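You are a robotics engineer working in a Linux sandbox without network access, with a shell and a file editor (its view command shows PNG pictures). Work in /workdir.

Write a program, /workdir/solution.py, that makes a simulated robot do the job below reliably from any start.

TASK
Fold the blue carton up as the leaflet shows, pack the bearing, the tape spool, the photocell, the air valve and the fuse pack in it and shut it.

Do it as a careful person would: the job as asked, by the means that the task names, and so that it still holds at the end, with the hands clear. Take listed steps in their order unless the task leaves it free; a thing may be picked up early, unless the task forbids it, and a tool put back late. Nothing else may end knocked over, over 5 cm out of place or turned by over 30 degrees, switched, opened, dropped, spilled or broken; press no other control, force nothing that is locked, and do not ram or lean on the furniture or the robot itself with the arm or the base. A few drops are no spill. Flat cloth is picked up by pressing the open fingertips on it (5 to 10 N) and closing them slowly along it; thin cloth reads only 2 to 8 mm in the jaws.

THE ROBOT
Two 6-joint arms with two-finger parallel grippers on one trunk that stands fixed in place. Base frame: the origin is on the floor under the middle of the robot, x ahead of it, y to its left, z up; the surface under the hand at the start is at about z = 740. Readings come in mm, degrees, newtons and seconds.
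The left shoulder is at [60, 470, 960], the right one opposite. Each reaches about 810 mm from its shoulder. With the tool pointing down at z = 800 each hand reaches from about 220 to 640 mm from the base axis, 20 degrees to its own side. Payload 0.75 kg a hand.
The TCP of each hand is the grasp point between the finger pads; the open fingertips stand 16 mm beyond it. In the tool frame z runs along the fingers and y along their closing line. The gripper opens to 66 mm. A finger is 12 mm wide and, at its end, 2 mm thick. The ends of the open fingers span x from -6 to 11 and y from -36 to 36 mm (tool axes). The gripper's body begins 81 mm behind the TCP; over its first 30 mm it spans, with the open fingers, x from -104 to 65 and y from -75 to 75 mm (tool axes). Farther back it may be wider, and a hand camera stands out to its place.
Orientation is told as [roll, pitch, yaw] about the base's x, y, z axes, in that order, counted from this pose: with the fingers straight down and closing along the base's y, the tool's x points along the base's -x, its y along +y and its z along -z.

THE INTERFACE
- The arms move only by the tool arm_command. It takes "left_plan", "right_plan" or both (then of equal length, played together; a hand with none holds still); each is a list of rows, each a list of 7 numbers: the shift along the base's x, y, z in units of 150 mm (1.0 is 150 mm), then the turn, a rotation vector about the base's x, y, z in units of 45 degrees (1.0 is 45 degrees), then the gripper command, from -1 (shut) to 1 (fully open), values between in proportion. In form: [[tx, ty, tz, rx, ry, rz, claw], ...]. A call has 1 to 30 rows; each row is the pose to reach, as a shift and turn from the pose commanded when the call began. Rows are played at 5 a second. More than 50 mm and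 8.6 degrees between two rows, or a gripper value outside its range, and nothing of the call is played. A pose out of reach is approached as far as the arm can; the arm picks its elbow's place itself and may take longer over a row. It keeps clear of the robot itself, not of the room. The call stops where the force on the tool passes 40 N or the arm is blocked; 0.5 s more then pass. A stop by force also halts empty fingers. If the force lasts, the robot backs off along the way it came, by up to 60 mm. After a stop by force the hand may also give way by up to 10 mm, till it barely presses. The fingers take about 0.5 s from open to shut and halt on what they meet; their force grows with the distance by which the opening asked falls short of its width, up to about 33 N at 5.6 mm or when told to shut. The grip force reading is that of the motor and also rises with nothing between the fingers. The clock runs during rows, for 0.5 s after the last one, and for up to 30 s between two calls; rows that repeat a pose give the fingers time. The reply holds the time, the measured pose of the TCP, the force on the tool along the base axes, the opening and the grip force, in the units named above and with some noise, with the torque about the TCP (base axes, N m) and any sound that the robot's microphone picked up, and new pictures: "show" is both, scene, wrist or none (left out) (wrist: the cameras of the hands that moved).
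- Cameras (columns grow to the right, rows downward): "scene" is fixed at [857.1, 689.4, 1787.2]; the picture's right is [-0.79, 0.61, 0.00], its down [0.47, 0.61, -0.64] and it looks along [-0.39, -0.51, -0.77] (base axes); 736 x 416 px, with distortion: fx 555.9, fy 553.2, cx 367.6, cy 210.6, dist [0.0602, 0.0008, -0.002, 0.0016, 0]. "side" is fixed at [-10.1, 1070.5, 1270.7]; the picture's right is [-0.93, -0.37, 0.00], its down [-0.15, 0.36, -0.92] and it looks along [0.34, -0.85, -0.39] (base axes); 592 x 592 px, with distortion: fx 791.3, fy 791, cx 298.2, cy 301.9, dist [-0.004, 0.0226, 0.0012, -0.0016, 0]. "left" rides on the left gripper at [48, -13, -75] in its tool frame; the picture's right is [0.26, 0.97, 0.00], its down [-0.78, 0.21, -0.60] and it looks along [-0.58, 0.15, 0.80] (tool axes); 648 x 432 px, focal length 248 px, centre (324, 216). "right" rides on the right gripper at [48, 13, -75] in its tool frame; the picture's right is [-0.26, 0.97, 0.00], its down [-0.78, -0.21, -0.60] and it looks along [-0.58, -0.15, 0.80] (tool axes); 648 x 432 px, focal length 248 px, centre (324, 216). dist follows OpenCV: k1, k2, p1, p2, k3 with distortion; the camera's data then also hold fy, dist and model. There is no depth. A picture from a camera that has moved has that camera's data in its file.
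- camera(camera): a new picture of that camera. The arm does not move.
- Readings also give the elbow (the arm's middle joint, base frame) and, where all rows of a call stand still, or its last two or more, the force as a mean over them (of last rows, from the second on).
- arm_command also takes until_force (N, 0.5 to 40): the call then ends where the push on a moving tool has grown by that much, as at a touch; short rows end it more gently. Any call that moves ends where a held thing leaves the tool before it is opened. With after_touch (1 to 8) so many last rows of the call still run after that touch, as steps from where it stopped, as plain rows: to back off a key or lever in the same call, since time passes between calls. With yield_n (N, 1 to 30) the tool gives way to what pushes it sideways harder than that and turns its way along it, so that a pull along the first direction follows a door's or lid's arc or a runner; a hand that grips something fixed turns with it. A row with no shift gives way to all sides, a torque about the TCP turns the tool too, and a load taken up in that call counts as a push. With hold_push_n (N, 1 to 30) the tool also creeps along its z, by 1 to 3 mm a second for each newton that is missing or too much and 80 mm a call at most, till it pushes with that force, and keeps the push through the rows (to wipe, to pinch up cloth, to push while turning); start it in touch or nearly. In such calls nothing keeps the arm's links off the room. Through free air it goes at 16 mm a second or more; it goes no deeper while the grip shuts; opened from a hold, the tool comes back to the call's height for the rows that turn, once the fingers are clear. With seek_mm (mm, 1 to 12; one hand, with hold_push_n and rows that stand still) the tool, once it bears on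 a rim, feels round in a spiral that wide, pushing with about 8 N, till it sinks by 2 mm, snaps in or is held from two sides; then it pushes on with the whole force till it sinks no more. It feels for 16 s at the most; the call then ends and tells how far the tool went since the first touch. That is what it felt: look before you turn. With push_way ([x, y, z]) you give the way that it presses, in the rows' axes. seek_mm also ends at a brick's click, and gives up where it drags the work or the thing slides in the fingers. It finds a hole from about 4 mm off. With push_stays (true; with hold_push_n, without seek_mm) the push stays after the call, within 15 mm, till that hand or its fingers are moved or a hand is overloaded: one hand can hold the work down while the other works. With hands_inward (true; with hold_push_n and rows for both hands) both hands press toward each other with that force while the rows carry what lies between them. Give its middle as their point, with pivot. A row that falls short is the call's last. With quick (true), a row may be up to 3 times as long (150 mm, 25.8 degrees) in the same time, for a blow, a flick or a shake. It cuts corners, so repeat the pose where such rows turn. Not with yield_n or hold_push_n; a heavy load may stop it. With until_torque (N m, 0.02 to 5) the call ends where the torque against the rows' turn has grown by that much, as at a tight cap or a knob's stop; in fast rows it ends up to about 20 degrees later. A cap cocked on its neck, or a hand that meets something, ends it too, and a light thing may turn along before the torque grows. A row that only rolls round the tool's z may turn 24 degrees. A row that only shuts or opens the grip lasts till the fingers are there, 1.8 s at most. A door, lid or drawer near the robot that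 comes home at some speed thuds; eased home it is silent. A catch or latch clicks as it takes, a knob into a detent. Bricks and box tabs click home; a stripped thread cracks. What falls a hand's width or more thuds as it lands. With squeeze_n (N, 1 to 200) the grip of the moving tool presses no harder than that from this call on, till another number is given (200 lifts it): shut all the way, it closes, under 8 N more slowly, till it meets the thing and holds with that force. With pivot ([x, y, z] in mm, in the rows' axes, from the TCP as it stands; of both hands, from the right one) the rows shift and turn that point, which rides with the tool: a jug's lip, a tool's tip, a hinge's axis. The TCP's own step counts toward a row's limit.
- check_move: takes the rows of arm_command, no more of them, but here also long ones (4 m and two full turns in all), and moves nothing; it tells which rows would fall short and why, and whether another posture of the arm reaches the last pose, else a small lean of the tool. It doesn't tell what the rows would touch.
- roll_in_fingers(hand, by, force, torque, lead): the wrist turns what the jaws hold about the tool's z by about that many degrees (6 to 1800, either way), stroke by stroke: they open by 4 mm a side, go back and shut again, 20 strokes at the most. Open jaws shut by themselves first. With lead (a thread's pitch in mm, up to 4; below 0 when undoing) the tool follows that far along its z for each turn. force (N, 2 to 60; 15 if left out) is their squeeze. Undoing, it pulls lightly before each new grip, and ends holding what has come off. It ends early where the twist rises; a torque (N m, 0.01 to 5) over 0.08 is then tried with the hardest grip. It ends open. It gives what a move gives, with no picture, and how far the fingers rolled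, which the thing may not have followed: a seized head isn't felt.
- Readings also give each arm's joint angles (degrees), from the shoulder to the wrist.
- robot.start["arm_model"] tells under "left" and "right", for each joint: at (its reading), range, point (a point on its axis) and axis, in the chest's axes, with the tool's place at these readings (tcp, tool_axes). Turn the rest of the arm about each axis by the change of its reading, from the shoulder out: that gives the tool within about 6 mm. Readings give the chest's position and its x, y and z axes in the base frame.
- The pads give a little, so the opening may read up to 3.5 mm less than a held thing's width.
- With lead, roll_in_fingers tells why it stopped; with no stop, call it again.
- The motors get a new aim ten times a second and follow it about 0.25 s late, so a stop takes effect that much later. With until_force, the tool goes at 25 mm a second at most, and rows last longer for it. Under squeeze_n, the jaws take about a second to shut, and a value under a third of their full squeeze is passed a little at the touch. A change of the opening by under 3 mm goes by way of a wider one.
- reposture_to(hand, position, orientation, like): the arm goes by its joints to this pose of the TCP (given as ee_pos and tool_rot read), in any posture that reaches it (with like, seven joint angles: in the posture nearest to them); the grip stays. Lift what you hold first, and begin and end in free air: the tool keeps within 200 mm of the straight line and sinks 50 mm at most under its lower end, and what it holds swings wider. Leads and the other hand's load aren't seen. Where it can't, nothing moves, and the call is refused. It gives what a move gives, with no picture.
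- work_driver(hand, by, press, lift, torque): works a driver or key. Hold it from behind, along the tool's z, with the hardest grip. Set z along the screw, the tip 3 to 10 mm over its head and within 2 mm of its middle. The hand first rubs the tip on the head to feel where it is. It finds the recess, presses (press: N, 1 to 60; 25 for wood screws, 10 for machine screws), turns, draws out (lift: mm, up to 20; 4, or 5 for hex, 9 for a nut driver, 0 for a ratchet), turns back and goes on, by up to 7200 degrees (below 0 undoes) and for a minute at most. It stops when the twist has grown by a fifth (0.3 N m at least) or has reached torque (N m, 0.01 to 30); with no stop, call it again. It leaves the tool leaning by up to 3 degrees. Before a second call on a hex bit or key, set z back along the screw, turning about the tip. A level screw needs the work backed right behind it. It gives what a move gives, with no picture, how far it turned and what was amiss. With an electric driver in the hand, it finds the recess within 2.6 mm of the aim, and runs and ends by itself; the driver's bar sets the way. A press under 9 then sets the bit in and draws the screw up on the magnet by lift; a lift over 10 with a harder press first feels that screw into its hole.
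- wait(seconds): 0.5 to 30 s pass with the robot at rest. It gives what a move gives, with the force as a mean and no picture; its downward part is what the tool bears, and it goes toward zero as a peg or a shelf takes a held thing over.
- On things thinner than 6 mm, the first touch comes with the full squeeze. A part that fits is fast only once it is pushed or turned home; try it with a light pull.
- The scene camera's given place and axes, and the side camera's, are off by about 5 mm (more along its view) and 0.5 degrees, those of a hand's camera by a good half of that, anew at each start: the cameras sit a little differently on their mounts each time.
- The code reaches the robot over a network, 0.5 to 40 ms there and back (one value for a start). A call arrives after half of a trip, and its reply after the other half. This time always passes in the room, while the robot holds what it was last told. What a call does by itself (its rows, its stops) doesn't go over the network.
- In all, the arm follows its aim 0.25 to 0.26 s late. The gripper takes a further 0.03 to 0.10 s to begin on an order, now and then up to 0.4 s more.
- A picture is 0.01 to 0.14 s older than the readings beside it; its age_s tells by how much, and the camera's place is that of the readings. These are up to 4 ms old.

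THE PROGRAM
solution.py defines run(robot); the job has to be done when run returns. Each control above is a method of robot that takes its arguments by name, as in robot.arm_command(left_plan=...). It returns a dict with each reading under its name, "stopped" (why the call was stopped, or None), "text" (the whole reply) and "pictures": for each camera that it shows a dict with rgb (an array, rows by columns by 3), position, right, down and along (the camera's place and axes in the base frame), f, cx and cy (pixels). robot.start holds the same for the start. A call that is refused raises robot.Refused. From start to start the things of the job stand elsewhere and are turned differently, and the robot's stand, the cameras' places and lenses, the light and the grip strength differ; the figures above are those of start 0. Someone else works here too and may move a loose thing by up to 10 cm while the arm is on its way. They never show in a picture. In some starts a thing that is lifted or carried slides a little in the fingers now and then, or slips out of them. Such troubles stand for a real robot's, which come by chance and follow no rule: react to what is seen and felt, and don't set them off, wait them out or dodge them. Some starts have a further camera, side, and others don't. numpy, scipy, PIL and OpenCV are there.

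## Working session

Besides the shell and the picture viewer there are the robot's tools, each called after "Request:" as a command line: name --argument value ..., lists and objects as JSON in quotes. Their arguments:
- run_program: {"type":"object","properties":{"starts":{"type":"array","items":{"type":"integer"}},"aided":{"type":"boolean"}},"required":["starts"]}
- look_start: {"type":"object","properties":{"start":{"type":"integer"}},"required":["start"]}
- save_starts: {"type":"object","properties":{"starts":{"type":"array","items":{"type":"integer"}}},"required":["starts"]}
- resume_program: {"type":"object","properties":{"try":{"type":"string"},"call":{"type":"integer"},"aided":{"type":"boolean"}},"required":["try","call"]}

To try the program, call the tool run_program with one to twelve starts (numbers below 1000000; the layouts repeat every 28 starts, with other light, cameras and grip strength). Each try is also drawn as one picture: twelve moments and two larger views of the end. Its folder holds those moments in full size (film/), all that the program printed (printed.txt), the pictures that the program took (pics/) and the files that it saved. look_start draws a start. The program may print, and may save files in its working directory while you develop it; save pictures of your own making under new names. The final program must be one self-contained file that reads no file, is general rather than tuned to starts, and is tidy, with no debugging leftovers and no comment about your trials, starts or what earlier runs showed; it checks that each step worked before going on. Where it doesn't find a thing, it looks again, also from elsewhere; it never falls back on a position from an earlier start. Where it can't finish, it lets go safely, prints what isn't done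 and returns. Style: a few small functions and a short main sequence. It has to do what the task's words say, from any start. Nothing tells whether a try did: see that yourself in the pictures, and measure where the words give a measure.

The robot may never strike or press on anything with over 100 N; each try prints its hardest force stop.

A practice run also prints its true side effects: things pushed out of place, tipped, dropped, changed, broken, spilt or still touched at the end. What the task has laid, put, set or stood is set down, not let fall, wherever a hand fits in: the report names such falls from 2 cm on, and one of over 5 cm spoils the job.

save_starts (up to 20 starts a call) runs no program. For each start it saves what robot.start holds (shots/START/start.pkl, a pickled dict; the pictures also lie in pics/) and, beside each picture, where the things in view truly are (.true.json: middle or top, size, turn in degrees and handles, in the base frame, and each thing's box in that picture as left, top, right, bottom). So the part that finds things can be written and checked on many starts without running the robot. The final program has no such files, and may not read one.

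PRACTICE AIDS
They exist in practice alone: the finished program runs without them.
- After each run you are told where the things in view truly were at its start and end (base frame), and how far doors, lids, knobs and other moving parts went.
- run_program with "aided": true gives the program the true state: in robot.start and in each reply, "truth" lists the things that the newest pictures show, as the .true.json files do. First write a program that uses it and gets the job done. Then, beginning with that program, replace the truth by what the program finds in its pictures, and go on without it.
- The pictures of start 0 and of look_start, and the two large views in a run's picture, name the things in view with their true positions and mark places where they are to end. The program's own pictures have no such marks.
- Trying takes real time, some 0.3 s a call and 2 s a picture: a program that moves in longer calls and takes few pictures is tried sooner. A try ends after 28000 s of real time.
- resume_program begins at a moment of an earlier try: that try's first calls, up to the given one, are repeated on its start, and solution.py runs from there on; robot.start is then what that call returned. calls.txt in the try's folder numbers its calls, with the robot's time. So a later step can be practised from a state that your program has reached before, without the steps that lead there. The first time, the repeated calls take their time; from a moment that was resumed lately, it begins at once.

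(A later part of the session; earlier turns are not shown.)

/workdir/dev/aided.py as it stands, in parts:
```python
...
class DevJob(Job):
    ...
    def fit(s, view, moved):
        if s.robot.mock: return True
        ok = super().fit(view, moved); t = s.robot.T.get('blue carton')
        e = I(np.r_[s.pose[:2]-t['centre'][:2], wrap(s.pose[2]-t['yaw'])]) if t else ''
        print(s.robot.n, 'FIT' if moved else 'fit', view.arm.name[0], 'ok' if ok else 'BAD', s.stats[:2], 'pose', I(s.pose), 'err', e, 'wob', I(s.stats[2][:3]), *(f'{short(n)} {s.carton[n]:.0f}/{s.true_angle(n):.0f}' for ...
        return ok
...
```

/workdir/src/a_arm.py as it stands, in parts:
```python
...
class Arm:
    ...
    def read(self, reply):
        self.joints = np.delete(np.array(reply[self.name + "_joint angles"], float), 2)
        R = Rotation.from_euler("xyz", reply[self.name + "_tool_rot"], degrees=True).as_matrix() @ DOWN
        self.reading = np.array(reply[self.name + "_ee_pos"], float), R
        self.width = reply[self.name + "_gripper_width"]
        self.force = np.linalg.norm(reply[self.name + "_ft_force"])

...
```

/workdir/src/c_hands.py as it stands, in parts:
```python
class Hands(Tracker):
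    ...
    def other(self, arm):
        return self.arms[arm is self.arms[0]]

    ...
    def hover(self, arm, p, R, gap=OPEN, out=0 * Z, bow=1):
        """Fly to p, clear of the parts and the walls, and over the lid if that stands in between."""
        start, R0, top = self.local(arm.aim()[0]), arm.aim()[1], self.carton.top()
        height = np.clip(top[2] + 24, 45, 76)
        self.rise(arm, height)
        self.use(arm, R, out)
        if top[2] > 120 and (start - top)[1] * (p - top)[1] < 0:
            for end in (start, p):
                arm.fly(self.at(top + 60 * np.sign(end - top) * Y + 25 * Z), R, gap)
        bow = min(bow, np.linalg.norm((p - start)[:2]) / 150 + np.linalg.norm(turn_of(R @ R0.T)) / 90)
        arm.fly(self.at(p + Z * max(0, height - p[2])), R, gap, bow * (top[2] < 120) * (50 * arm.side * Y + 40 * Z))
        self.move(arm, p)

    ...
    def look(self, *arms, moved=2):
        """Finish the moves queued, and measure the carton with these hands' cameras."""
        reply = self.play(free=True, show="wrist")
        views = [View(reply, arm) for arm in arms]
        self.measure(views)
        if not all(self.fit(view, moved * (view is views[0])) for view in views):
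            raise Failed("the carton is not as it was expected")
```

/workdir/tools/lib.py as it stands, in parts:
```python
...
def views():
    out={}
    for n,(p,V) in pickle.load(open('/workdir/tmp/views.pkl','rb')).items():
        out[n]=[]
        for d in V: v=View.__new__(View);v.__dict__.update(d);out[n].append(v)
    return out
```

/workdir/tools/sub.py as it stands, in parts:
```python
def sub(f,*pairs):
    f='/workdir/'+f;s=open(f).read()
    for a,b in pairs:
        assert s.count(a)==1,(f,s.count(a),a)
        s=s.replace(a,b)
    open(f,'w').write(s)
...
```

```bash
cd /workdir && cat src/d_pack.py src/f_main.py dev/aided.py dev/all.py dev/one.py mk.sh
```

```text
class Packer(Hands):
    """Finds the things, and moves the parts."""

    def __init__(self, robot):
        super().__init__(robot)
        self.parts = parts()

    def look_round(self):
        """Views of the table from several places of both hands."""
        views, extra = [], self.carton.top()[2] / 2
        for arm in self.arms:
            self.repose(arm, np.array([390, 220 * arm.side, TABLE + 260]))
        for p, lean, facing in (([400, 230, 250], 0 * X, X), ([500, 290, 230], 12 * X, X),
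                                ([370, 290, 230], -18 * X, X), ([420, 200, 170 + extra], -8 * X - 20 * Y, -Y),
                                ([350, 150, 160 + extra], 10 * X + 10 * Y, X - Y)):
            for arm in self.arms:
                mirror = np.array([1, arm.side, 1])
                self.use(arm, DOWN)
                arm.fly(p * mirror + TABLE * Z, tool_axes(lean * mirror, facing * mirror), OPEN)
                arm.to()
            reply = self.play(free=True, show="wrist")
            views += [View(reply, arm) for arm in self.arms]
        return views

    def survey(self):
        """Find the carton and the parts afresh."""
        views = self.look_round()
        scene = View(self.robot.camera(camera="scene"))
        for view, other in zip(views[:2], views[2:]):
            if not view.arm.error.any():
                view.arm.error[13:16] = camera_shift(view, other)
        self.place(find_carton(self.carton, [scene] + [view.true() for view in views[4:8]]))
        self.doubt[38:41, 38:41] += np.diag([15, 15, 3]) ** 2
        self.measure(views)
        if sum(self.fit(view, 0) for view in views) < 3:
            raise Failed("the carton is not to be seen")
        for part in self.parts:
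            part.find([scene] + [view.true() for view in views])
        self.lost = False

    def let_go(self):
        """Set down what a hand still holds, and lift both hands clear."""
        for arm in self.arms:
            arm.halt()
        for arm in self.arms:
            with contextlib.suppress(Failed, self.robot.Refused):
                if arm.gap == 0 and 15 < arm.width < OPEN - 3:
                    arm.by(Z * (TABLE + 4 - arm.aim()[0][2]))
                    self.play(until_force=12)
            with contextlib.suppress(Failed, self.robot.Refused):
                arm.to(gap=min(OPEN, arm.width + 10), rows=2)
                arm.by(15 * Z, gap=OPEN, rows=3)
                self.rise(arm, 120)
                self.play()
            arm.halt()

    def arm_for(self, place):
        return self.arms[int(place[1] < 0)]

    def spot(self, part):
        """Bring a hand over the part, wherever that lies by now, and return that arm."""
        for _ in range(4):
            if part.place is None:
                break
            arm, place = self.arm_for(part.place), part.place
            facing = unit(arm.outward(place))
            if not part.round:
                facing = arc(X, Y, part.yaw) * np.sign(arc(X, Y, part.yaw) @ facing)
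            R = tool_axes(arm.lean_for(place), facing)
            self.hover(arm, self.local(place - 70 * R[:, 2]), R)
            if not part.find([self.view(arm).true()]):
                break
            askew = 0 if part.round else abs(np.cross(facing, arc(X, Y, part.yaw))[2])
            if np.linalg.norm(part.place - place) < 8 and askew < 0.08:
                return arm
        raise Failed(f"the {part.name} is not to be seen")

    def pick(self, arm, part, R):
        gap = min(OPEN, part.width + 18)
        low = 3.5 + abs(R[2, 1]) * gap / 2
        self.use(arm, R)
        arm.to(part.place + (low + 24) * Z, R, gap)
        arm.to(part.place + low * Z, step=10)
        arm.to()
        arm.to(gap=0, rows=3)
        self.play()
        self.check_grip(arm, part)
        return low

    def check_grip(self, arm, part):
        if arm.width < 12:
            raise Failed(f"the {part.name} is not in the fingers")

    def put(self, arm, part, p, R):
        """Set the part down at p, and draw the open hand back."""
        self.move(arm, p + 45 * Z)
        self.play()
        p = p + (arm.aim()[0] - arm.tip()) * [1, 1, 0] @ self.axes
        self.move(arm, p + 12 * Z)
        self.move(arm, p, rows=2)
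        self.play()
        self.check_grip(arm, part)
        arm.to(gap=min(OPEN, arm.width + 8))
        arm.to(rows=2)
        arm.to(self.at(p) - 75 * R[:, 2], step=15)
        arm.to(gap=OPEN, rows=2)
        return self.view(arm).true()

    def work_pose(self, forward=0):
        """Where both hands reach the carton, or so much toward its front from there."""
        return np.array([398, self.front.side * (10 + forward), 180 * round(self.pose[2] / 180)])

    def room(self, places):
        """How far places are from the blank on its way to the work pose, and from the fingers that work there."""
        card = np.insert(np.argwhere(self.carton.labels.T >= 0)[::50] - 350, 2, 0, 1)
        way = posed(card, np.linspace(self.pose, self.work_pose(), 6))
        return np.min([KDTree(points).query(places)[0] - 5 * i for i, points in enumerate(way)], 0)

    def set_aside(self, arm, part):
        """Move the part under this hand to the nearest free place that is easy to reach."""
        places = grid(range(330, 510, 15), arm.side * np.arange(250, 480, 15), [TABLE]).reshape(-1, 3)
        cost = np.linalg.norm(places - part.place, axis=1) + 2000 * (self.room(places) < part.length / 2 + 15)
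        for other in self.parts:
            if other is not part:
                cost += 20 * np.maximum(0, 100 - np.linalg.norm(places - other.place, axis=1))
        low = self.pick(arm, part, arm.aim()[1])
        swing = turn(-1.5 * arm.side * np.linalg.norm(arm.lean_for(part.place)) * Z)
        p, R = self.local(places[cost.argmin()] + low * Z), swing @ arm.aim()[1]
        self.hover(arm, p + 45 * Z, R, 0, bow=0)
        if not part.find([self.put(arm, part, p, R)]):
            raise Failed(f"the {part.name} is not where it was put")

    def clear_room(self):
        for part in self.parts:
            if part.place is None:
                raise Failed(f"the {part.name} is not to be seen")
        for part in self.parts:
            if self.room(part.place) < part.length / 2:
                self.set_aside(self.spot(part), part)

    def pack(self, part):
        self.park(self.other(self.arm_for(part.place)))
        arm = self.spot(part)
        if np.linalg.norm(arm.outward(part.place)) > 590:
            self.set_aside(arm, part)
            arm = self.spot(part)
        lean, facing = 20 * (arm is self.back), -arm.aim()[1][:, 0] * [1, 1, 0]
        sense = 1 if np.linalg.norm(arm.outward(part.place)) > 440 else -1
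        self.pick(arm, part, tool_axes(sense * lean * facing, facing))
        x, y, yaw = part.slot
        facing = arc(-X, self.inward(arm), yaw)
        p, R = np.array([x, 4 + y * self.front.side, 6.5]), self.tool(lean * facing, sense * facing)
        self.hover(arm, p + 68 * Z, R, 0, bow=0)
        self.look(arm, moved=6)
        self.check_grip(arm, part)
        view = self.put(arm, part, p, R)
        if sample(view.blue, view.project(self.at(p) + grid(range(-12, 13, 3), range(-12, 13, 3), [15]))).mean() > 0.8:
            raise Failed(f"the {part.name} is not in the carton")


def attempt(job, name, step):
    """Try a step a few times. After a failure or a stop, let go and look at everything again."""
    for _ in range(TRIES):
        try:
            if job.lost:
                job.survey()
            step()
            return True
        except (Failed, job.robot.Refused) as why:
            print(f"Could not {name}: {why}")
            job.lost = True
        finally:
            if job.lost:
                job.let_go()
    return False


def run(robot):
    job = Job(robot)
    steps = job.steps()
    while steps and attempt(job, *steps[0]):
        steps.pop(0)
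    print("Not done: " + ", ".join(name for name, _ in steps) if steps else "The carton is packed and shut.")

I = lambda v: ','.join(f'{x:.0f}' for x in v)
short = lambda n: ''.join(w[0] for w in n.split())
def tname(n): return 'blue carton '+n.replace('wing','lid wing').replace('flap','lid flap')
class DevJob(Job):
    step = 0
    def peek(s): s.play(show='none' if s.robot.mock else 'wrist')
    def true_angle(s, n):
        a, b = ('right', 'left') if s.front.side > 0 else ('left', 'right')
        return s.robot.T.get(tname(n.replace('near', a).replace('far', b)), {}).get('now', np.nan)
    def fit(s, view, moved):
        if s.robot.mock: return True
        ok = super().fit(view, moved); t = s.robot.T.get('blue carton')
        e = I(np.r_[s.pose[:2]-t['centre'][:2], wrap(s.pose[2]-t['yaw'])]) if t else ''
        print(s.robot.n, 'FIT' if moved else 'fit', view.arm.name[0], 'ok' if ok else 'BAD', s.stats[:2], 'pose', I(s.pose), 'err', e, 'wob', I(s.stats[2][:3]), *(f'{short(n)} {s.carton[n]:.0f}/{s.true_angle(n):.0f}' for r in s.watched for n in r))
        return ok
_find = Part.find
def mockup(job):
    g = run.__globals__; T = job.robot.T
    class V:
        def __init__(s, r, arm=None): s.arm = arm
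        def true(s): return s
        blue = np.zeros((9, 9))
        def project(s, p): return p[..., :2]
    def find(p, views):
        if p.place is None: p.place, p.yaw = np.r_[T[p.name]['centre'][:2], TABLE], T[p.name]['yaw']
        elif (f := sys._getframe(1)).f_code.co_name == 'set_aside': p.place = np.r_[job.at(f.f_locals['p'])[:2], TABLE]
        return True
    def measure(s, views):
        for n in s.watched[0] if s.watched else ():
            if 'ear' not in n and s.carton[n] < 14: s.carton[n] += 7 if len(s.watched[0]) < 3 else 3
    import geo; x, y, a = geo.flatpose(T); a = np.degrees(a)
    g.update(View=V, camera_shift=lambda *a: 0*Z, find_carton=lambda *k: np.array([x, y, (a+90) % 360-90])); Part.find = find; Tracker.measure = measure
    def boom(s, why): raise SystemExit('FAILED '+str([(f.name,f.lineno) for f in traceback.extract_stack() if 'solution' in f.filename][4:-1])+why)
    Failed.__init__ = boom
def logfind(job):
    def find(p, *a):
        ok = _find(p, *a); t = job.robot.T.get(p.name)
        print(job.robot.n, 'FIND', p.name, ok, f'{p.score:.2f}', *((I(p.place[:2]), *(('err', I((p.place-t['centre'])[:2]), 'yaw', I([wrap(2*(p.yaw-t['yaw']))/2*(not p.round)]), 'z', t['foot_top_z'], t['tilt']) if t else ())) if ok else ()))
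        return ok
    Part.find = find
def go(j, last=99, first=None):
    (mockup if j.robot.mock else logfind)(j)
    for j.step, (name, step) in list(enumerate(j.steps()))[j.step if first is None else first:last+1]:
        print(j.robot.n, 'STEP', j.step, name, j.robot.last['clock'])
        if not attempt(j, name, step): return print('GAVE UP')
    print('DONE')
TRIES = 2
def main(j): go(j)
TRIES = 1
def main(j): go(j)
cd /workdir; if [ -n "$2" ]; then python3 tools/st.py $2 $3 > dev/state.py; echo "RESUME = 1" >> dev/state.py; else echo "RESUME = 0" > dev/state.py; fi
cat src/*.py dev/aided.py dev/state.py dev/$1.py dev/harness.py > solution.py; python3 tools/mock.py ${S:-3} 2>&1 | grep -v '\^^\|^Trace' | tail -14 | cut -c1-170
```

```bash
cd /workdir && cat src/e_job.py
```

```text
def on_lid(wall, lid, along_lid, flap=0, along_flap=0):
    """A point on the outside of the lid or its flap, with the creases at these angles."""
    return (81.6 * Y + 1.5 * Z + 48.1 * arc(Y, Z, wall) + along_lid * arc(Y, Z, wall + lid)
            + along_flap * arc(Y, Z, wall + lid + flap) + 1.5 * arc(Y, Z, wall + lid + flap - 90))


def lid_tip(wall, lid):
    """Where a fingertip lies behind the end of the lid."""
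    return on_lid(wall, lid, 154) + Z - 18 * arc(Y, Z, max(wall + lid, 48))


class Job(Packer):
    """The folding. Each step looks first and does what is still missing, so it can be repeated."""

    def slide(self, goal):
        """Cage the flat blank between two fingertips in opposite notches, and move it."""
        pairs = [{self.front: np.array([98.0 * sign, -142, 0]), self.back: np.array([-110.0 * sign, 141, 0])}
                 for sign in (1, -1)]
        notches = min(pairs, key=lambda pair: max(arm.strain(self.at(p)) for arm, p in pair.items()))
        for arm, p in notches.items():
            self.hover(arm, p + 80 * Z, arm.trailing(self.at(p)), bow=0)
        self.look(*self.arms, moved=4)
        for arm, p in notches.items():
            self.move(arm, p * [1.15, 1.07, 0] + 20 * Z, gap=0, rows=4)
        for arm, height in self.touch({arm: p * [1.15, 1.07, 0] + Z for arm, p in notches.items()}).items():
            notches[arm][2] = height
        for pose in np.linspace(self.pose, goal, int(abs(goal - self.pose) @ [1, 1, 3] / 12) + 2):
            self.place(pose)
            for arm, p in notches.items():
                way = unit(p - self.local(arm.aim()[0]))
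                self.move(arm, p, 2 * way - unit(p) - 3 * Z, R=arm.trailing(self.at(p)), step=12)
        self.play()
        for arm, p in notches.items():
            arm.to(arm.tip(), push=0 * Z)
            self.move(arm, 1.1 * p + 30 * Z)
            self.move(arm, p + 80 * Z, gap=OPEN)
        self.look(*self.arms, moved=8)

    def pull(self, goal):
        """Move the carton by its near side, once that stands."""
        arm, p = self.front, 97 * X - 20 * Y + 25 * Z
        self.park(self.back)
        self.play(free=True)
        self.hover(arm, p, self.tool(15 * Y, Y), 40)
        arm.to(gap=0, rows=3)
        self.play()
        self.place(goal)
        self.move(arm, p, R=self.tool(15 * Y, Y), step=12)
        arm.to(rows=2)
        arm.to(gap=OPEN, rows=3)
        self.rise(arm, 110)
        self.look(arm, moved=8)

    def centre(self, forward=0):
        """Bring the carton to where both hands reach it."""
        for _ in range(4):
            if (abs(self.pose - self.work_pose(forward)) < [10, 16, 3.5]).all():
                return
            (self.slide if self.carton["near side"] < 60 else self.pull)(self.work_pose(forward))
        raise Failed("the carton does not come along")

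    def sweep(self, arm, hinge, out, width, start, top):
        """Turn a panel up with one fingertip, which bites on its cut edge and then rolls round it."""
        edge, slack, bite = hinge + width * out + Z, 0 * Z, BITE * (start < 40)
        self.move(arm, edge + 6 * out + 20 * Z)
        if bite:
            edge[2] = self.touch({arm: edge + 6 * out})[arm]
            self.shove(arm, edge, -3 * Z - bite * out, rows=5)
            self.shove(arm, edge, -1 * Z - bite * out)
            self.play()
            slack = self.local(arm.tip()) - edge

        def tip(angle):
            return (edge + slack * max(0, 1 - angle / 90) + width * (arc(out, Z, angle) - out)
                    + np.interp(angle, [50, 90], [0, 1]) * (1.5 * arc(out, Z, angle - 90) - 4 * arc(out, Z, angle)))
        for angle in [*range(0, 24, 4), *np.linspace(24, top, (top - 24) // 7 + 1)][0 if bite else 6:]:
            biting = np.interp(angle, [45, 85, 110], [bite, -2, 0])
            self.shove(arm, tip(angle), 220 / width * min(1, angle / 13) * arc(Z, -out, min(angle, 155))
                       - biting * arc(out, Z, angle), gap=np.interp(angle, [50, 100], [OPEN, 30]))
        self.peek()
        for force in range(12, 33, 4):
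            if top > 150 and arm.force < 29 and self.local(arm.tip())[2] > edge[2] + 13:
                self.move(arm, push=force * arc(Z, -out, 160), rows=2)
                self.peek()
        self.move(arm, push=-biting / 2 * arc(out, Z, top))
        for angle in (0.8 * top, 0.65 * top, 0.5 * top):
            self.shove(arm, tip(angle), 0 * Z)
        self.move(arm, tip(0.5 * top) + 10 * out)

    def fold(self, arm, name, hinge, out, width, R, top, wanted):
        """Pry a panel up and bend it over, until it springs back no farther than to the angle wanted."""
        for _ in range(8):
            self.hover(arm, hinge + (width + 6) * out + 72 * Z, R, out=out)
            self.look(arm, moved=3)
            angle = sum(self.carton[crease] for crease in self.watched[0])
            if angle >= wanted:
                return
            self.sweep(arm, hinge, out, width, angle, top if angle > 8 or top < 90 else 45)
            self.carton[name] = wanted if angle > 8 else 12
        raise Failed(f"the {name} does not stay up")

    def side_tool(self, arm, out):
        return self.tool(-8 * out + (22 if out[0] > 0 else 40) * self.inward(arm), self.inward(arm))

    def hold_base(self, arm):
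        self.centre()
        if arm.push.any():
            return
        self.park(self.other(arm))
        self.play(free=True)
        if arm is self.front:
            self.hold(arm, 10 * Y - 10 * X, 42 * Y + 8 * X, Y)
        else:
            self.hold(arm, 40 * Y, -40 * Y, -Y)

    def fold_sides(self):
        for where, out in SIDES:
            self.hold_base(self.front)
            self.watched = [{where + " side": range(0, 109, 6)}, {where + " front ear": range(-60, 13, 6)},
                            {where + " back ear": range(-60, 13, 6)}]
            self.fold(self.back, where + " side", 96.5 * out + 40 * Y, out, 48.2, self.side_tool(self.back, out),
                      top=152, wanted=68)

    def fold_ear(self, arm, where, out):
        end, name = -self.inward(arm), f"{where} {'front' if arm is self.front else 'back'} ear"
        self.watched = [{where + " side": range(54, 103, 8), name: range(-60, 115, 6)}]

        def tip(angle):
            return 97 * out + 78.3 * end + 46 * arc(end, -out, angle) + 3 * arc(out, end, angle) + 11 * Z
        for _ in range(4):
            self.hover(arm, tip(0) + 65 * Z, self.side_tool(arm, out), out=out)
            self.look(arm)
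            if self.carton[name] > 70:
                return
            start = max(self.carton[name] - 35, -70)
            self.move(arm, tip(start) + 60 * Z)
            self.move(arm, tip(start))
            for angle in np.linspace(start, 163, int((163 - start) / 10)):
                self.move(arm, tip(angle), 1.5 * arc(-out, -end, angle), gap=np.interp(angle, [90, 130], [OPEN, 20]))
            self.play()
            for angle in np.linspace(163, 75, 6):
                self.move(arm, tip(angle), 0 * Z)
            self.carton[name] = 85
        raise Failed(f"the {name} does not stay in")

    def right_side(self, arm, where, out):
        """Push a side upright, or its ear would stand in the way of the front wall's top."""
        for force in (2.5, 3.5, 5):
            if self.carton[where + " side"] > 87:
                return
            self.hover(arm, 135 * out - 30 * Y + 34 * Z, self.side_tool(arm, out), out=out)
            self.shove(arm, 97 * out - 30 * Y + 36 * Z, -force * out, step=10)
            self.peek()
            self.shove(arm, 120 * out - 30 * Y + 40 * Z, 0 * Z)
            self.fold_ear(arm, where, out)

    def fold_ears(self, end):
        arm = getattr(self, end)
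        for where, out in SIDES[::-1]:
            self.hold_base(self.other(arm))
            self.fold_ear(arm, where, out)
            if end == "front":
                self.right_side(arm, where, out)

    def wall_tool(self, lean):
        return self.tool(lean * Y - 10 * X, -X)

    def roll_wall(self, arm):
        """One fingertip raises the front wall and strokes it over the ears, while the other keeps it upright."""
        self.hover(arm, -186 * Y + 9 * Z, self.wall_tool(30), 0, Y)
        for y, z, lean, gap, *push in ((-171, 11, 30, 0, 6, 2), (-157, 39, 32, 0, 6, 0), (-128, 64, 36, 30, 3, 1),
                                       (-95, 74, 40, 66, 3, 0), (-65, 76, 40, 66, 4, -2), (-48, 69, 38, 58, 3, -5),
                                       (-42, 55, 30, 52, 2, -7), (-43, 40, 20, 46, 0, -8), (-49, 26, 8, 37, -2, -6),
                                       (-56, 17, -4, 32, -3, -3), (-62, 13, -12, 30, -4, 0), (-73, 14, -12, 16, -8, 0)):
            self.shove(arm, y * Y + z * Z, np.r_[0, push], R=self.wall_tool(lean), gap=gap, step=12, rows=2)

    def pinch_wall(self, arm):
        """Pinch the foot of the doubled wall and draw it down, so that its tabs find their slots."""
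        self.use(arm, arm.aim()[1])
        for lean, push in ((-10, -8 * Y), (-4, -6 * Y), (3, -10 * Z), (-3, -15 * Z), (0, 0 * Z)):
            self.shove(arm, -78 * Y + 13 * Z, push, R=self.wall_tool(lean), gap=0, rows=4)
        self.peek()  # dev
        arm.to(gap=OPEN, rows=3)
        self.carton["front wall"], self.carton["wall top"], self.carton["inner wall"] = 90, 75, 105

    def look_from_front(self):
        self.hover(self.front, -120 * Y + 90 * Z, self.tool(8 * Y, Y))
        self.look(self.front)

    def fold_front(self):
        arm = self.front
        self.hold_base(self.back)
        if self.carton["front wall"] < 20:
            self.watched = [{"front wall": range(0, 61, 10), "wall top": range(0, 61, 6)}]
            self.fold(arm, "wall top", -131 * Y, -Y, 51.7, self.wall_tool(22), top=55, wanted=11)
        self.watched = [{"front wall": range(0, 91, 10), "wall top": range(15, 76, 20), "inner wall": range(0, 106, 15)}]
        for _ in range(3):
            if self.carton["front wall"] < 80:
                self.roll_wall(arm)
                self.pinch_wall(arm)
            self.look_from_front()
            if self.carton["front wall"] >= 80:
                return
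        raise Failed("the front wall does not stay up")

    def latch_front(self):
        """Press on top of the front wall till its tabs click home."""
        for force in (12, 18, 24, 24):
            if self.clicks >= 2:
                self.watched = []
                return
            self.park(self.back)
            self.look_from_front()
            self.hold(self.front, -76 * Y + 48 * Z, 0 * Y, Y, force)
        raise Failed("the tabs do not click")

    def fold_lid_edges(self):
        self.park(self.back)
        self.hold(self.front, 205 * Y, 44 * Y - 8 * X, Y)
        for where, out in SIDES:
            self.watched = [{where + " wing": range(0, 121, 6)}]
            self.fold(self.back, where + " wing", 92 * out + 254 * Y, out, 39.4, self.tool(-8 * out - 33 * Y, -Y),
                      top=175, wanted=84)
        self.watched = [{"flap": range(0, 121, 6)}]
        self.fold(self.back, "flap", 282.9 * Y - 25 * X, Y, 39.5, self.tool(8 * X - 15 * Y, -X), top=125, wanted=55)

    def raise_back(self):
        """Tip the lid up by the root of its flap, then get under it and stand the back wall up."""
        arm, R = self.back, self.tool(-45 * Y, -X)
        self.watched = [{"back wall": range(0, 57, 4), "lid": range(0, 16, 3)}]
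        self.hold(self.front, -10 * Y, 30 * Y + 6 * X, -X)
        for _ in range(6):
            self.park(arm)
            self.look(arm)
            slope = self.carton["back wall"] + self.carton["lid"]
            if slope > 28:
                return
            self.hover(arm, 330 * Y + 75 * Z, R, out=Y, bow=0)
            if slope < 9:
                self.move(arm, 315 * Y + 5 * Z)
                for lid in np.linspace(0, 44, 8):
                    self.shove(arm, on_lid(0, lid, 153.2, 67, 4), arc(Z, -Y, lid) - 10 * arc(Y, Z, lid), rows=1 if lid else 6)
                self.shove(arm, lid_tip(0, 18) + 25 * Y + 20 * Z, 0 * Z)
                continue
            self.move(arm, lid_tip(0, slope) + 30 * Y, gap=0)
            for wall in np.linspace(0, 90, 14):
                push = 1.5 * arc(Z, -Y, wall + 25) - np.interp(wall, [10, 40], [5, 0]) * arc(Y, Z, wall + 15)
                self.shove(arm, lid_tip(wall, min(30, slope + wall)), push, rows=1 if wall else 3, step=30)
            self.play()
            for wall in np.linspace(90, 20, 8):
                self.shove(arm, lid_tip(wall, 5 + wall / 4), 0 * Z, step=30)
            self.move(arm, 330 * Y + 75 * Z)
            self.carton["back wall"], self.carton["lid"] = 30, 13
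        raise Failed("the back wall does not come up")

    def shut_lid(self):
        front, back = self.front, self.back
        self.park(back)
        self.look_from_front()
        self.hold(front, -80 * Y + 48 * Z - 60 * X, 52 * Y - 5 * X, Y, 9)
        self.hover(back, 325 * Y + 90 * Z, self.tool(-42 * Y, -X), 0, -Y)
        self.move(back, 20 * X + lid_tip(20, 10))
        for wall, lid in np.linspace((35, 14), (75, 45), 8):
            self.move(back, 20 * X + lid_tip(wall, lid), arc(Z, -Y, wall + lid), step=30)
        for wall, lid, r in np.linspace((80, 52, 130), (87, 64, 55), 6):
            self.move(back, 20 * X + on_lid(wall, lid, r), 150 / r * arc(Z, -Y, wall + lid), step=30)
        self.play()
        self.move(back, 20 * X + on_lid(88, 66, 42), R=self.tool(-17 * Y, -X))
        self.move(back, gap=OPEN, rows=5)
        self.move(back, R=self.tool(-34 * Y, -X), rows=2)
        self.move(back, 20 * X + on_lid(88, 66, 53))
        self.peek()  # dev
        self.move(front, push=0 * Z)
        self.move(front, -110 * Y + 85 * Z - 60 * X)
        self.carton["back wall"], self.carton["lid"] = 88, 72
        self.hover(front, on_lid(88, 70, 153.2, 60, 20) - 25 * Y, self.tool(45 * Y, -X), 0)
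        self.move(back, 20 * X + on_lid(88, 72, 55), R=self.tool(-30 * Y, -X), rows=2)
        self.watched = [{"back wall": range(70, 95, 4), "lid": range(45, 97, 3)}, {"flap": range(50, 101, 6)}]
        self.peek()  # dev
        for flap in range(60, 111, 10):
            self.move(front, on_lid(88, 72, 153.2, flap, 20), (flap - 60) / 6 * arc(Y, Z, 250 + flap))
        self.peek()  # dev
        for lid in range(74, 83, 2):
            self.move(front, on_lid(88, lid, 153.2, 182 - lid, 20))
            self.move(back, 20 * X + on_lid(88, lid, 55), R=self.tool((lid - 102) * Y, -X))
        self.peek()  # dev
        self.move(front, -95 * Y + 70 * Z, 0 * Z, rows=3)
        self.play()
        self.move(back, 20 * X + on_lid(90, 91, 55), -10 * Z, R=self.tool(-15 * Y, -X), rows=4)
        self.peek()  # dev
        self.move(front, -95 * Y + 95 * Z)
        self.move(front, -55 * Y + 95 * Z)
        self.move(front, -55 * Y + 50 * Z, -8 * Z)
        self.play()
        self.rise(back, 120)
        self.play()
        self.carton["lid"], self.carton["flap"] = 93, 87
        self.park(back)
        self.park(front)
        self.look(front, moved=6)
        if self.carton["back wall"] + self.carton["lid"] < 176:
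            raise Failed("the lid has sprung open")

    def steps(self):
        return ([("clear room for the blank", self.clear_room), ("bring the blank within reach", self.centre),
                 ("fold the sides up", self.fold_sides)]
                + [(f"fold the {end} ears in", functools.partial(self.fold_ears, end)) for end in ("back", "front")]
                + [("fold the front wall over them", self.fold_front), ("latch the front wall", self.latch_front),
                   ("pull the tray forward", lambda: self.centre(65)),
                   ("fold the lid's wings and flap", self.fold_lid_edges), ("fold the back wall up", self.raise_back)]
                + [(f"pack the {part.name}", functools.partial(self.pack, part)) for part in self.parts]
                + [("shut the lid", self.shut_lid)])
```

```bash
cd /workdir && cat dev/harness.py; cat tools/mock.py; cat sm.sh an.sh lg.sh o.sh mockall.sh; cat tools/ld.py tools/mkset.py tools/evset.py; ls; ls runs 2>/dev/null | tail -20
```

```text
import pickle, builtins, sys, base64, zlib, traceback
np.set_printoptions(precision=1, suppress=True, linewidth=200)
def print(*a): builtins.print(*a, file=open('out.txt', 'a'))
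class Spy:
    def __init__(s, robot):
        s.r = robot; s.start = robot.start; s.Refused = robot.Refused; s.n = 0; s.log = [dict(tag='start', r=robot.start, last=robot.start, n=-1)]; s.said = {}; s.job = None; s.last = robot.start
        s.mock = type(robot).__name__ == 'Mock'; s.T = {t['name']: t for t in robot.start.get('truth', [])}; s.verbose = True
    def call(s, name, kw):
        r = getattr(s.r, name)(**kw); s.n += 1; f = sys._getframe(2)
        while f.f_code.co_name in ('play', 'view', 'look', 'peek', '<lambda>', '<listcomp>'): f = f.f_back
        tag = f.f_code.co_name; j = s.job
        if name != 'camera': s.last = r
        for t in r.get('truth', []) or []: s.T[t['name']] = t
        s.log.append(dict(tag=tag, r=r, last=s.last, n=s.n, kw=kw, state=pickle.dumps(s.state())))
        o = []
        for t in r.get('truth', []) if r['pictures'] else []:
            k = ''.join(w[0] for w in t['name'][12:].split())
            if 'now' in t and abs(t['now']-s.said.get(k, 0)) > 1.2: s.said[k] = t['now']; o.append(f"{k}={t['now']:.0f}")
            if t['name'] == 'blue carton' and s.said.get(k) != (v := [int(x) for x in t['centre']+[t['yaw'], t['tilt']]]): s.said[k] = v; o.append(str(v))
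        for a in j.arms if s.verbose else ():
            if a.name+'_plan' in kw:
                a.read(r); C = j.axes.T; I = lambda v: ','.join(f'{x:.0f}' for x in v)
                o.insert(0, f"{a.name[0]} {I(C@(a.tip()-j.origin))} e {I(C@(a.tip()-a.aim()[0])) if not a.rows else ''} F {I(C@r[a.name+'_ft_force'])} w{a.width:.0f}/{r[a.name+'_gripper_force']:.0f}")
        if o: print(s.n, tag, *o)
        for l in r['text'].split('\n') if name != 'camera' else ():
            if not l.startswith(('clock','left_','right_','chest','stops so far','left joints allow','right joints allow')): print(s.n, '   !!', l[:250])
        return r
    def state(s):
        d = {k: v for k, v in s.job.__dict__.items() if k not in ('robot', 'arms', 'front', 'back', 'carton', 'parts')}
        return dict(parts=[(p.place, p.yaw) for p in s.job.parts], job=d, angles=s.job.carton.angles, arms=[a.__dict__ for a in s.job.arms], n=s.n, said=s.said, T=s.T)
    def restore(s):
        d = pickle.loads(zlib.decompress(base64.b64decode(STATE))); s.n, s.said, s.T = d['n'], d['said'], d['T']; s.job.__dict__.update(d['job']); s.job.carton.angles = d['angles']; s.job.place(s.job.pose)
        for p, e in zip(s.job.parts, d['parts']): p.place, p.yaw = e
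        for a, e in zip(s.job.arms, d['arms']):
            a.__dict__.update(e); a.rows = []
            if s.mock:
                Q = a.inverse(*a.sent); s.r.q[a.name] = Q[np.abs(Q-a.q).sum(1).argmin()]; s.r.g[a.name] = a.gap; s.r.n = s.n
            else: a.read(s.start)
    def arm_command(s, **kw): return s.call('arm_command', kw)
    def reposture_to(s, **kw): return s.call('reposture_to', kw)
    def camera(s, **kw): return s.call('camera', kw)
    def wait(s, **kw): return s.call('wait', kw)
def run(robot):
    spy = Spy(robot); spy.job = job = DevJob(spy)
    if RESUME: spy.restore()
    if spy.mock: STIFFNESS[:] *= 1000
    try: main(job)
    except Exception:
        print(traceback.format_exc()[-900:])
        if spy.mock: raise
    finally:
        print('clock', spy.last['clock']); pickle.dump(spy.log, open('log.pkl', 'wb'))
import sys,os,pickle,traceback;sys.path[:0]=['/workdir/tools','/workdir/dev']
from kin import *
import geo,runpy
from scipy.optimize import nnls
def dist(A,B):
    D=(A[:,None]-B[None]).reshape(-1,3);w=nnls(np.vstack([D.T,np.full(len(D),1e4)]),[0,0,0,1e4])[0];return np.linalg.norm(w@D)
def check(q,g,n,seen):
    H={h:[P@fk(h,q[h])[1].T+fk(h,q[h])[0] for P in hand_parts(h,g[h])] for h in HANDS};m=[]
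    for h in HANDS:
        for i,P in enumerate(H[h]):
            if P[:,0].min()<185 and (d:=dist(P,box((0,172),(-600,600),(790,833))))<10: m.append((f'{h} platform',d,i))
            if i>1 and P[:,2].min()<715: m.append((f'{h} table',0,i))
    for i,A in enumerate(H['left']):
        for j,B in enumerate(H['right']):
            if (A.min(0)<B.max(0)+12).all() and (B.min(0)<A.max(0)+12).all() and (d:=dist(A,B))<12: m.append(('hands',d,(i,j)))
    for k,d,i in m: seen[n,k]=min(seen.get((n,k),(99,)),(round(float(d)),i))
SEEN={}
def tag(): return '.'.join(f.name for f in traceback.extract_stack() if 'solution' in f.filename and f.name not in('run','main','go','attempt','play','call','arm_command','view','look','peek'))+(str([f.lineno for f in traceback.extract_stack() if f.name=='shut_lid'] or ''))
class Mock:
    class Refused(Exception): pass
    def __init__(s,n):
        s.start=pickle.load(open(f'/workdir/shots/{n}/start.pkl','rb'));s.start['truth']=list(geo.truth(n).values())
        s.q={h:joints(s.start,h) for h in HANDS};s.g={h:66 for h in HANDS};s.t=0;s.n=0
    def rep(s):
        s.n+=1;r=dict(s.start,pictures={},text='clock'+' click'*('latch_front' in tag()),clock=round(s.t,1))
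        for h in HANDS:
            p,R=fk(h,s.q[h]);r[h+'_ee_pos']=list(p);r[h+'_tool_rot']=list(R2rpy(R));r[h+'_joint angles']=list(np.insert(s.q[h],2,0));r[h+'_gripper_width']=s.g[h] or 30*any(f.name in('pack','set_aside') for f in traceback.extract_stack())
        return r
    def arm_command(s,**k):
        n=len(k.get('left_plan') or k['right_plan']);tr={h:[(s.q[h],s.g[h])]*n for h in HANDS}
        for h in HANDS:
            if h+'_plan' in k:
                p,R=fk(h,s.q[h]);pp,RR=p,R;n=len(k[h+'_plan'])
                for i,w in enumerate(np.array(k[h+'_plan'])):
                    p1,R1=p+w[:3]*150,vr(w[3:6]*45)@R
                    assert np.linalg.norm(p1-pp)<=50 and np.linalg.norm(rv(R1@RR.T))<=8.6
                    q=ik(h,p1,R1,s.q[h]);pp,RR=p1,R1
                    if abs(q-s.q[h]).max()>22 or q[2]<22: SEEN[tag(),h+' jump/q3']=(round(abs(q-s.q[h]).max()),round(q[2]))
                    m=np.minimum(q-[-175,-104,2,-175,-105,-175],[175,70,178,175,126,175]-q)*[1,3,1,1,1,1]
                    if m.min()<20: SEEN[tag(),h+' limit']=min(SEEN.get((tag(),h+' limit'),(99,)),(round(m.min()),list(map(int,q))))
                    s.q[h]=q;s.g[h]=(w[6]+1)*33;tr[h][i]=(q,s.g[h])
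        seen=SEEN
        for i in range(n): check({h:tr[h][i][0] for h in HANDS},{h:tr[h][i][1] for h in HANDS},tag(),seen)
        s.t+=n*.2+.5;return s.rep()
    def reposture_to(s,hand,position,orientation,like):
        s.q[hand]=ik(hand,np.array(position),rpy2R(orientation));return s.rep()
    def wait(s,seconds): return s.rep()
    def camera(s,camera): s.n+=1;return s.start
os.makedirs(D:='/workdir/tmp/mock'+sys.argv[1],exist_ok=True);os.chdir(D);open('out.txt','w');m=Mock(int(sys.argv[1]));runpy.run_path('/workdir/solution.py')['run'](m);print('ok',m.n,'calls',round(m.t),'s');[print(' ',*k,v) for k,v in SEEN.items()]
cd /workdir; for d in runs/$1_*; do echo "== $d"; grep "STEP\|^Could\|GAVE\|DONE\|Error\|^clock" $d/out.txt | awk '/STEP/{printf "%s@%s ",$3,$1;next}{print substr($0,1,130)}'; done; date
cd /workdir; awk -v a=${3:-0} -v b=${4:-9999} '$1+0>=a && $1+0<=b && /=/ {s="";for(i=3;i<=NF;i++) if($i~/=/) s=s" "$i; printf "%s%s%s;", $1, substr($2,1,2), s} /STEP/ && $1+0>=a && $1+0<=b {print ""}' runs/$1_start$2/out.txt | grep .
cd /workdir; grep -v " fit \|look_round\|so far\|FIND" runs/$1_start$2/out.txt | awk -v a=${3:-0} -v b=${4:-9999} '{if ($1+0>0) n=$1+0; if (n>=a && n<=b) print}' | cut -c1-${5:-150} | sed 's/-0\([, ]\)/0\1/g'
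sh /workdir/out.sh ${1:-70} | sed 's/[rl] -\?[0-9],[34][0-9],[0-9] e [-0-9,]* F [-0-9,]* w0\/[0-9]* \?//; s/-0\([, ]\)/0\1/g'
cd /workdir; seq 0 27 | xargs -P2 -I{} sh -c 'python3 tools/mock.py {} 2>&1 | sed "s/^/{} /" > tmp/mock{}.txt'; cat tmp/mock*.txt | python3 -c "
import sys,re,collections
D=collections.defaultdict(list)
for l in sys.stdin:
    n,r=l.strip().split(' ',1);m=re.match(r'(ok) \d+ calls (.*) s|(.*?) (\(\d+, .*)',r.strip())
    k,v=(m[1] or m[3],m[2] or m[4]) if m and 'FAILED' not in r else (r,'');D[k].append((v,n))
for k,v in D.items():
    G=collections.defaultdict(list)
    for a,n in v: G[a].append(n)
    print(k[:200],*(a.replace(' ','')+':'+(','.join(n) if len(n)<8 else f'x{len(n)}') for a,n in sorted(G.items())[:8]))
"
import pickle,glob,sys,numpy as np
exec(''.join(open(f).read() for f in sorted(glob.glob('/workdir/src/*.py'))))
np.set_printoptions(precision=2,suppress=True,linewidth=200)
_L={}
def load(run,n):
    if run not in _L: _L[run]={e['n']:e for e in pickle.load(open(f'/workdir/runs/{run}/log.pkl','rb'))}
    e=_L[run][n]
    class R: start=e['last']
    j=Job(R);d=pickle.loads(e['state']);j.__dict__.update(d['job']);j.carton.angles=d['angles'];j.place(j.pose);j.T=d['T']
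    for p,v in zip(j.parts,d['parts']): p.place,p.yaw=v
    for a,v in zip(j.arms,d['arms']): a.__dict__.update(v);a.read(e['last'])
    return j,[View(e['r'],a) for a in j.arms if a.name in e['r']['pictures']]+([View(e['r'])] if 'scene' in e['r']['pictures'] else [])
exec(open('/workdir/tools/ld.py').read())
import os
S=pickle.load(open('/workdir/tmp/set.pkl','rb')) if os.path.exists('/workdir/tmp/set.pkl') else {}
for d in sorted(glob.glob('/workdir/runs/*/log.pkl')):
    run=d.split('/')[-2];st=run.split('start')[1]
    if int(run[:3])<47 or st in S: continue
    try:
        L={e['n']:e for e in pickle.load(open(d,'rb'))}
        if 8 not in L or 'scene' not in L[8]['r']['pictures']: continue
        class R: start=L[-1]['r']
        j=Job(R);views=[]
        for n in range(3,8):
            for a in j.arms: a.read(L[n]['r']);views.append(View(L[n]['r'],a))
        j.look_round=lambda:views;R.camera=lambda camera:L[8]['r'];j.parts=[];j.survey()
        sys.path.insert(0,'/workdir/tools');import geo
        T={t['name']:t for n in range(8,-2,-1) if n in L for t in L[n]['r'].get('truth',[])} or geo.truth(int(st))
        V=[View(L[8]['r'])]+[v.true() for v in views]
        S[st]=([dict(arm=bool(v.arm),position=v.position,axes=v.axes,lens=v.lens,rgb=(v.rgb-8).round().astype(np.uint8)) for v in V],{k:(t['centre'],t.get('yaw')) for k,t in T.items()});print(run,end=' ')
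    except Exception as e: print(run,repr(e))
pickle.dump(S,open('/workdir/tmp/set.pkl','wb'))
exec(open('/workdir/tools/ld.py').read())
S=pickle.load(open('/workdir/tmp/set.pkl','rb'))
def mk(d):
    v=View.__new__(View);v.__dict__.update(d);v.rgb=d['rgb'].astype(np.float32)+8;red,_,blue=v.rgb.transpose(2,0,1);v.tint,v.blue,v.warm=blue-red,blue>1.45*red,(red>1.1*blue)&(red>85);return v
an.sh
dev
lg.sh
mk.sh
mockall.sh
o.sh
out.sh
pics
runs
shots
sm.sh
solution.py
src
start0
tmp
tools
055_start3
056_start3
057_start0
057_start20
057_start3
057_start8
058_start0
059_start0
060_start0
060_start20
060_start3
060_start8
061_start3
062_start3
063_start3
064_start3
065_start3
066_start3
067_start3
068_start3
```

```bash
cd /workdir && cat tools/pv.py tools/sub.py tools/st.py; ls tools; ls shots | head -40; ls shots/0 shots/0/pics; nproc
```

```text
import sys,glob,pickle,os,numpy as np,cv2
if os.path.exists('/workdir/tmp/m.png'): os.remove('/workdir/tmp/m.png')
d=sorted(glob.glob(f"/workdir/runs/{os.environ.get('R','')}*"))[-1];L={e['n']:e for e in pickle.load(open(d+'/log.pkl','rb'))}
cols,sc,crop=int(sys.argv[1]),float(sys.argv[2]),sys.argv[3];T=[]
for a in sys.argv[4:]:
    n,*c=a.split(':');P=L[int(n)]['r']['pictures']
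    for k in c or P:
        im=P[k]['rgb'][...,::-1]
        if crop!='-': x0,y0,x1,y1=map(int,crop.split(','));im=im[y0:y1,x0:x1]
        im=cv2.resize(im,None,fx=sc,fy=sc,interpolation=cv2.INTER_AREA if sc<1 else cv2.INTER_CUBIC);cv2.putText(im,f"{n} {k} {L[int(n)]['tag']}",(4,14),0,.45,(0,255,255));T.append(im)
h=max(t.shape[0] for t in T);w=max(t.shape[1] for t in T);M=np.zeros((h*-(-len(T)//cols),w*cols,3),np.uint8)
for i,t in enumerate(T): M[i//cols*h:,i%cols*w:][:t.shape[0],:t.shape[1]]=t
cv2.imwrite('/workdir/tmp/m.png',M)
def sub(f,*pairs):
    f='/workdir/'+f;s=open(f).read()
    for a,b in pairs:
        assert s.count(a)==1,(f,s.count(a),a)
        s=s.replace(a,b)
    open(f,'w').write(s)
def func(f,name,new):
    import re
    f='/workdir/'+f;s=open(f).read();m=re.search(r'^( *)def '+name+r'\(.*\n(?:\1 .*\n|\n(?=\1 ))*',s,re.M);assert m,name
    open(f,'w').write(s[:m.start()]+new.lstrip('\n')+s[m.end():])
import pickle,sys,zlib,base64,glob,numpy as np
L=pickle.load(open(glob.glob(f'/workdir/runs/{sys.argv[1]}*/log.pkl')[0],'rb'));e=[e for e in L[1:] if e['n']==int(sys.argv[2])][0]
print('STATE =',base64.b64encode(zlib.compress(e['state'])))
ba.py
calfit.py
carve.py
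errm.py
evset.py
frc.py
geo.py
jdump.py
jfit.py
ld.py
lib.py
lip.py
mkset.py
mock.py
mont.py
nl.py
pv.py
st.py
sub.py
trk.py
0
1
10
11
12
13
14
15
16
17
18
19
2
20
21
22
23
24
25
26
27
3
4
5
6
7
8
9
shots/0:
pics
start.pkl

shots/0/pics:
000_left.json
000_left.png
000_left.true.json
000_right.json
000_right.png
000_right.true.json
000_scene.json
000_scene.png
000_scene.true.json
000_side.json
000_side.png
000_side.true.json
2
```

```bash
cd /workdir && ls runs/068_start3 runs/068_start3/film; cat runs/068_start3/out.txt | cut -c1-160 | tail -70
```

```text
runs/068_start3:
calls.txt
film
film.png
log.pkl
out.txt
pics
printed.txt
solution.py

runs/068_start3/film:
00_368s.png
01_391s.png
02_391s.png
03_412s.png
04_436s.png
05_460s.png
06_460s.png
07_486s.png
08_513s.png
09_542s.png
10_542s.png
11_554s.png
132 STEP 10 pack the bearing 408.8
133 spot r -1,329,131 e -1,-1,1 F 0,0,-5 w66/0 l 21,-291,71 e -1,-0,1 F -1,1,3 w66/0 [396, 72, 741, -179, 0] l=18 bw=32
133 FIND bearing True 0.77 377,363 err 3,3 yaw -0 z [740.0, 758.0] 0
134 pick l 19,-293,4 e -1,-1,1 F -1,-0,7 w46/33
135 pack l -1,-25,73 e 1,-2,-2 F 4,-5,2 w46/33
135 FIT l ok (65, 69) pose 401,73,181 err 5,1,0 wob -0,-0,0 bw 33/32 l 17/18
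136 put l -1,-25,50 e 1,-2,-1 F 2,-1,1 w46/33
137 put l -2,-23,8 e 1,-2,1 F 2,-3,6 w46/33
138 put l -3,-23,80 e 0,-2,-1 F -0,-0,-4 w66/0
138 STEP 11 pack the tape spool 427.9
139 spot r -1,330,131 e -1,0,1 F 4,2,0 w66/0 l -138,-211,72 e -1,-0,2 F -1,1,3 w66/0
139 FIND tape spool True 0.95 533,286 err 4,4 yaw -0 z [740.0, 758.0] 0
140 pick l -137,-212,4 e -0,-2,0 F 4,-2,5 w53/33
141 pack l -60,-19,76 e -0,-0,1 F 3,-3,2 w53/34
141 FIT l ok (50, 38) pose 401,74,181 err 5,2,0 wob -0,-0,-0 bw 34/32 l 19/18
142 put l -60,-19,52 e -0,0,0 F -1,2,2 w53/33
143 put l -60,-19,7 e -1,1,0 F -1,1,4 w53/33
144 put l -60,-19,80 e 0,0,-1 F -1,1,-4 w64/0
144 STEP 12 pack the photocell 445.6
145 spot r -2,330,131 e -2,-0,1 F -4,-1,1 w66/0 l 124,-171,71 e -2,1,2 F -1,1,3 w64/0
145 FIND photocell True 0.91 272,242 err 6,7 yaw 1 z [740.0, 759.0] 0
146 pick l 125,-170,4 e -0,1,0 F 1,-2,3 w31/33
147 pack l 55,-23,75 e  F 5,-5,1 w31/33
148 pack l 55,-23,74 e 1,0,-0 F 3,-4,1 w31/33
148 FIT l ok (45, 34) pose 400,75,181 err 4,3,0 wob 0,-0,0 bw 32/32 l 15/18
149 put l 54,-22,52 e -0,1,0 F -1,2,2 w31/33
150 put l 54,-23,8 e -0,0,1 F -1,1,5 w31/33
151 put l 55,-24,80 e 1,-0,-2 F -1,1,-4 w66/0 [392, 72, 741, -179, 0] rs=90
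151 STEP 13 pack the air valve 466.8
152 spot r -71,477,71 e -1,0,1 F -1,-0,3 w66/0 l -1,-229,130 e -1,1,-0 F -6,2,-2 w66/0
152 FIND air valve True 0.71 479,-403 err 8,-0 yaw 0 z [740.0, 761.0] 0
153 pick r -71,480,5 e 0,0,1 F 9,-0,3 w25/33
154 pack r -3,229,201 e  F 5,5,-3 w25/33
155 pack r -38,43,72 e 0,1,-2 F 8,13,-0 w25/33
155 FIT r ok (143, 131) pose 398,73,181 err 6,1,0 wob 0,0,0 bw 31/32 l 6/17
156 put r -38,42,51 e 0,-0,-0 F -2,-2,1 w25/33
157 put r -38,41,9 e 0,-1,3 F -1,-2,3 w25/33
158 put r -13,42,74 e -0,-0,-3 F -9,-15,-3 w66/0
158 STEP 14 pack the fuse pack 491.3
159 spot r 100,472,71 e -0,0,1 F -1,-0,4 w66/0 l 0,-229,130 e 0,1,0 F -5,2,-1 w66/0
159 FIND fuse pack True 0.85 306,-407 err 7,-0 yaw 0 z [740.0, 759.0] 0
160 pick r 102,478,3 e 0,0,-1 F 4,3,1 w39/32
161 pack r 45,42,75 e 1,0,1 F 2,4,2 w39/32 [387, 96, 741, -178, 0] bw=26 l=16
161 FIT r ok (55, 42) pose 392,95,182 err 5,-1,0 wob 0,-0,-0 bw 23/26 l 6/16
162 put r 45,42,52 e 1,0,0 F 6,12,1 w39/33
163 put r 43,38,13 e 1,-4,7 F 5,6,8 w39/33
164 put r 69,41,75 e 0,-1,-2 F -6,-13,-3 w66/0 [383, 89, 741, -175, 0] rbe=83
164 STEP 15 shut the lid 513.0
165 look_from_front r 1,331,129 e 1,1,-1 F -2,-1,3 w66/0 l -0,-120,91 e -0,-0,1 F 3,-4,1 w66/0 lf=61 l=14
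165 FIT l ok (294, 267) pose 389,92,185 err 6,3,0 wob 0,0,0 bw 29/26 l 9/14
166 hold l -61,-79,94 e -1,1,1 F -2,1,3 w0/26
167 hold l -61,-80,52 e -1,0,-0 F 4,-1,10 w0/26
168 shut_lid r 20,27,168 e  F 7,8,-0 w0/26
169 shut_lid r 23,31,80 e 3,-5,3 F -2,-2,5 w0/26
170 shut_lid r 22,38,72 e 2,1,-2 F 9,10,5 w65/0 [382, 91, 741, -176, 0] bw=90 l=65 rbe=90 lbe=90
171 shut_lid r 20,31,71 e -0,-1,1 F 5,5,4 w66/0 l -0,-100,96 e -0,0,-0 F -2,-0,1 w0/26 [384, 97, 741, -176, 0] lf=52 l=68
172 shut_lid l 1,-60,84 e 1,2,2 F 5,-9,3 w0/26 lf=133 bw=89 l=69
173 shut_lid r 19,31,62 e -1,1,2 F 10,13,7 w65/0 l 1,-66,58 e 1,3,2 F -0,-5,2 w0/26 lf=124 bw=87 l=81
174 shut_lid l -2,-94,70 e -2,1,-0 F -6,5,-6 w0/26
175 shut_lid r 19,27,50 e -1,1,0 F 6,7,12 w66/1 bw=90 lf=87 l=93
176 shut_lid l 4,-58,46 e 4,-3,-4 F 8,-8,13 w0/26
177 shut_lid r 24,28,119 e 4,1,-1 F -1,-0,-5 w66/0
178 shut_lid r -1,330,130 e -1,-0,-0 F -1,0,4 w66/0 l 0,-229,130 e 0,1,-0 F 4,-3,-0 w66/0 [385, 96, 741, -176, 0] lf=85 l=95 bw=88
178 FIT l ok (487, 439) pose 390,101,184 err 5,5,-0 wob -0,-0,-0 bw 87/88 l 92/95 f 86/85
DONE
clock 553.8
```

View /workdir/start0/pics/000_scene.png

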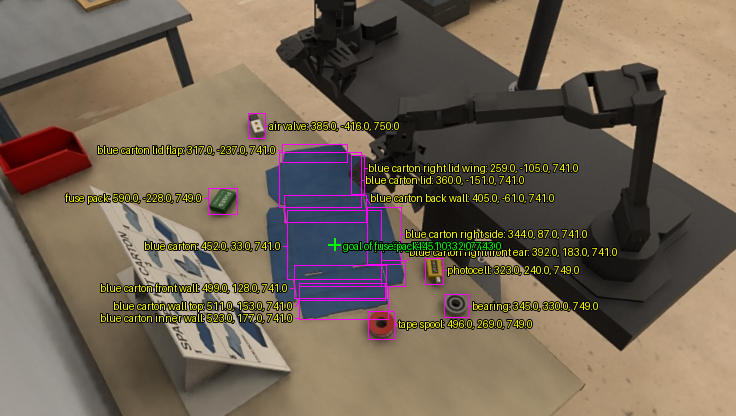

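```bash
cd /workdir && python3 - <<'E'
exec(open('tools/sub.py').read())
sub('src/c_hands.py',("60 * np.sign(end - top) * Y + 25 * Z","60 * np.sign(end - top) * Y + 35 * Z"),
("        if not all(self.fit(view, moved * (view is views[0])) for view in views):","        if not any([self.fit(view, moved * (view is views[0])) for view in views]):"))
sub('src/d_pack.py',("        self.look(arm, moved=6)\n","        self.look(self.other(arm), arm, moved=6)\n"))
sub('src/e_job.py',("""            if slope > 28:
                return""","""            if slope > 28:
                self.watched = []
                return"""))
E
S=3 sh mk.sh all
```

```text
ok 169 calls 476 s
  fold_sides.fold.sweep.touch right limit (17, [32, 64, 49, 45, 57, -76])
  fold_lid_edges.fold.sweep.touch right limit (16, [41, 23, 136, 111, 21, -159])
  fold_lid_edges.fold.sweep right limit (16, [40, 23, 136, 110, 21, -158])
  pack.put right limit (13, [58, 65, 39, -18, 65, -114])
```

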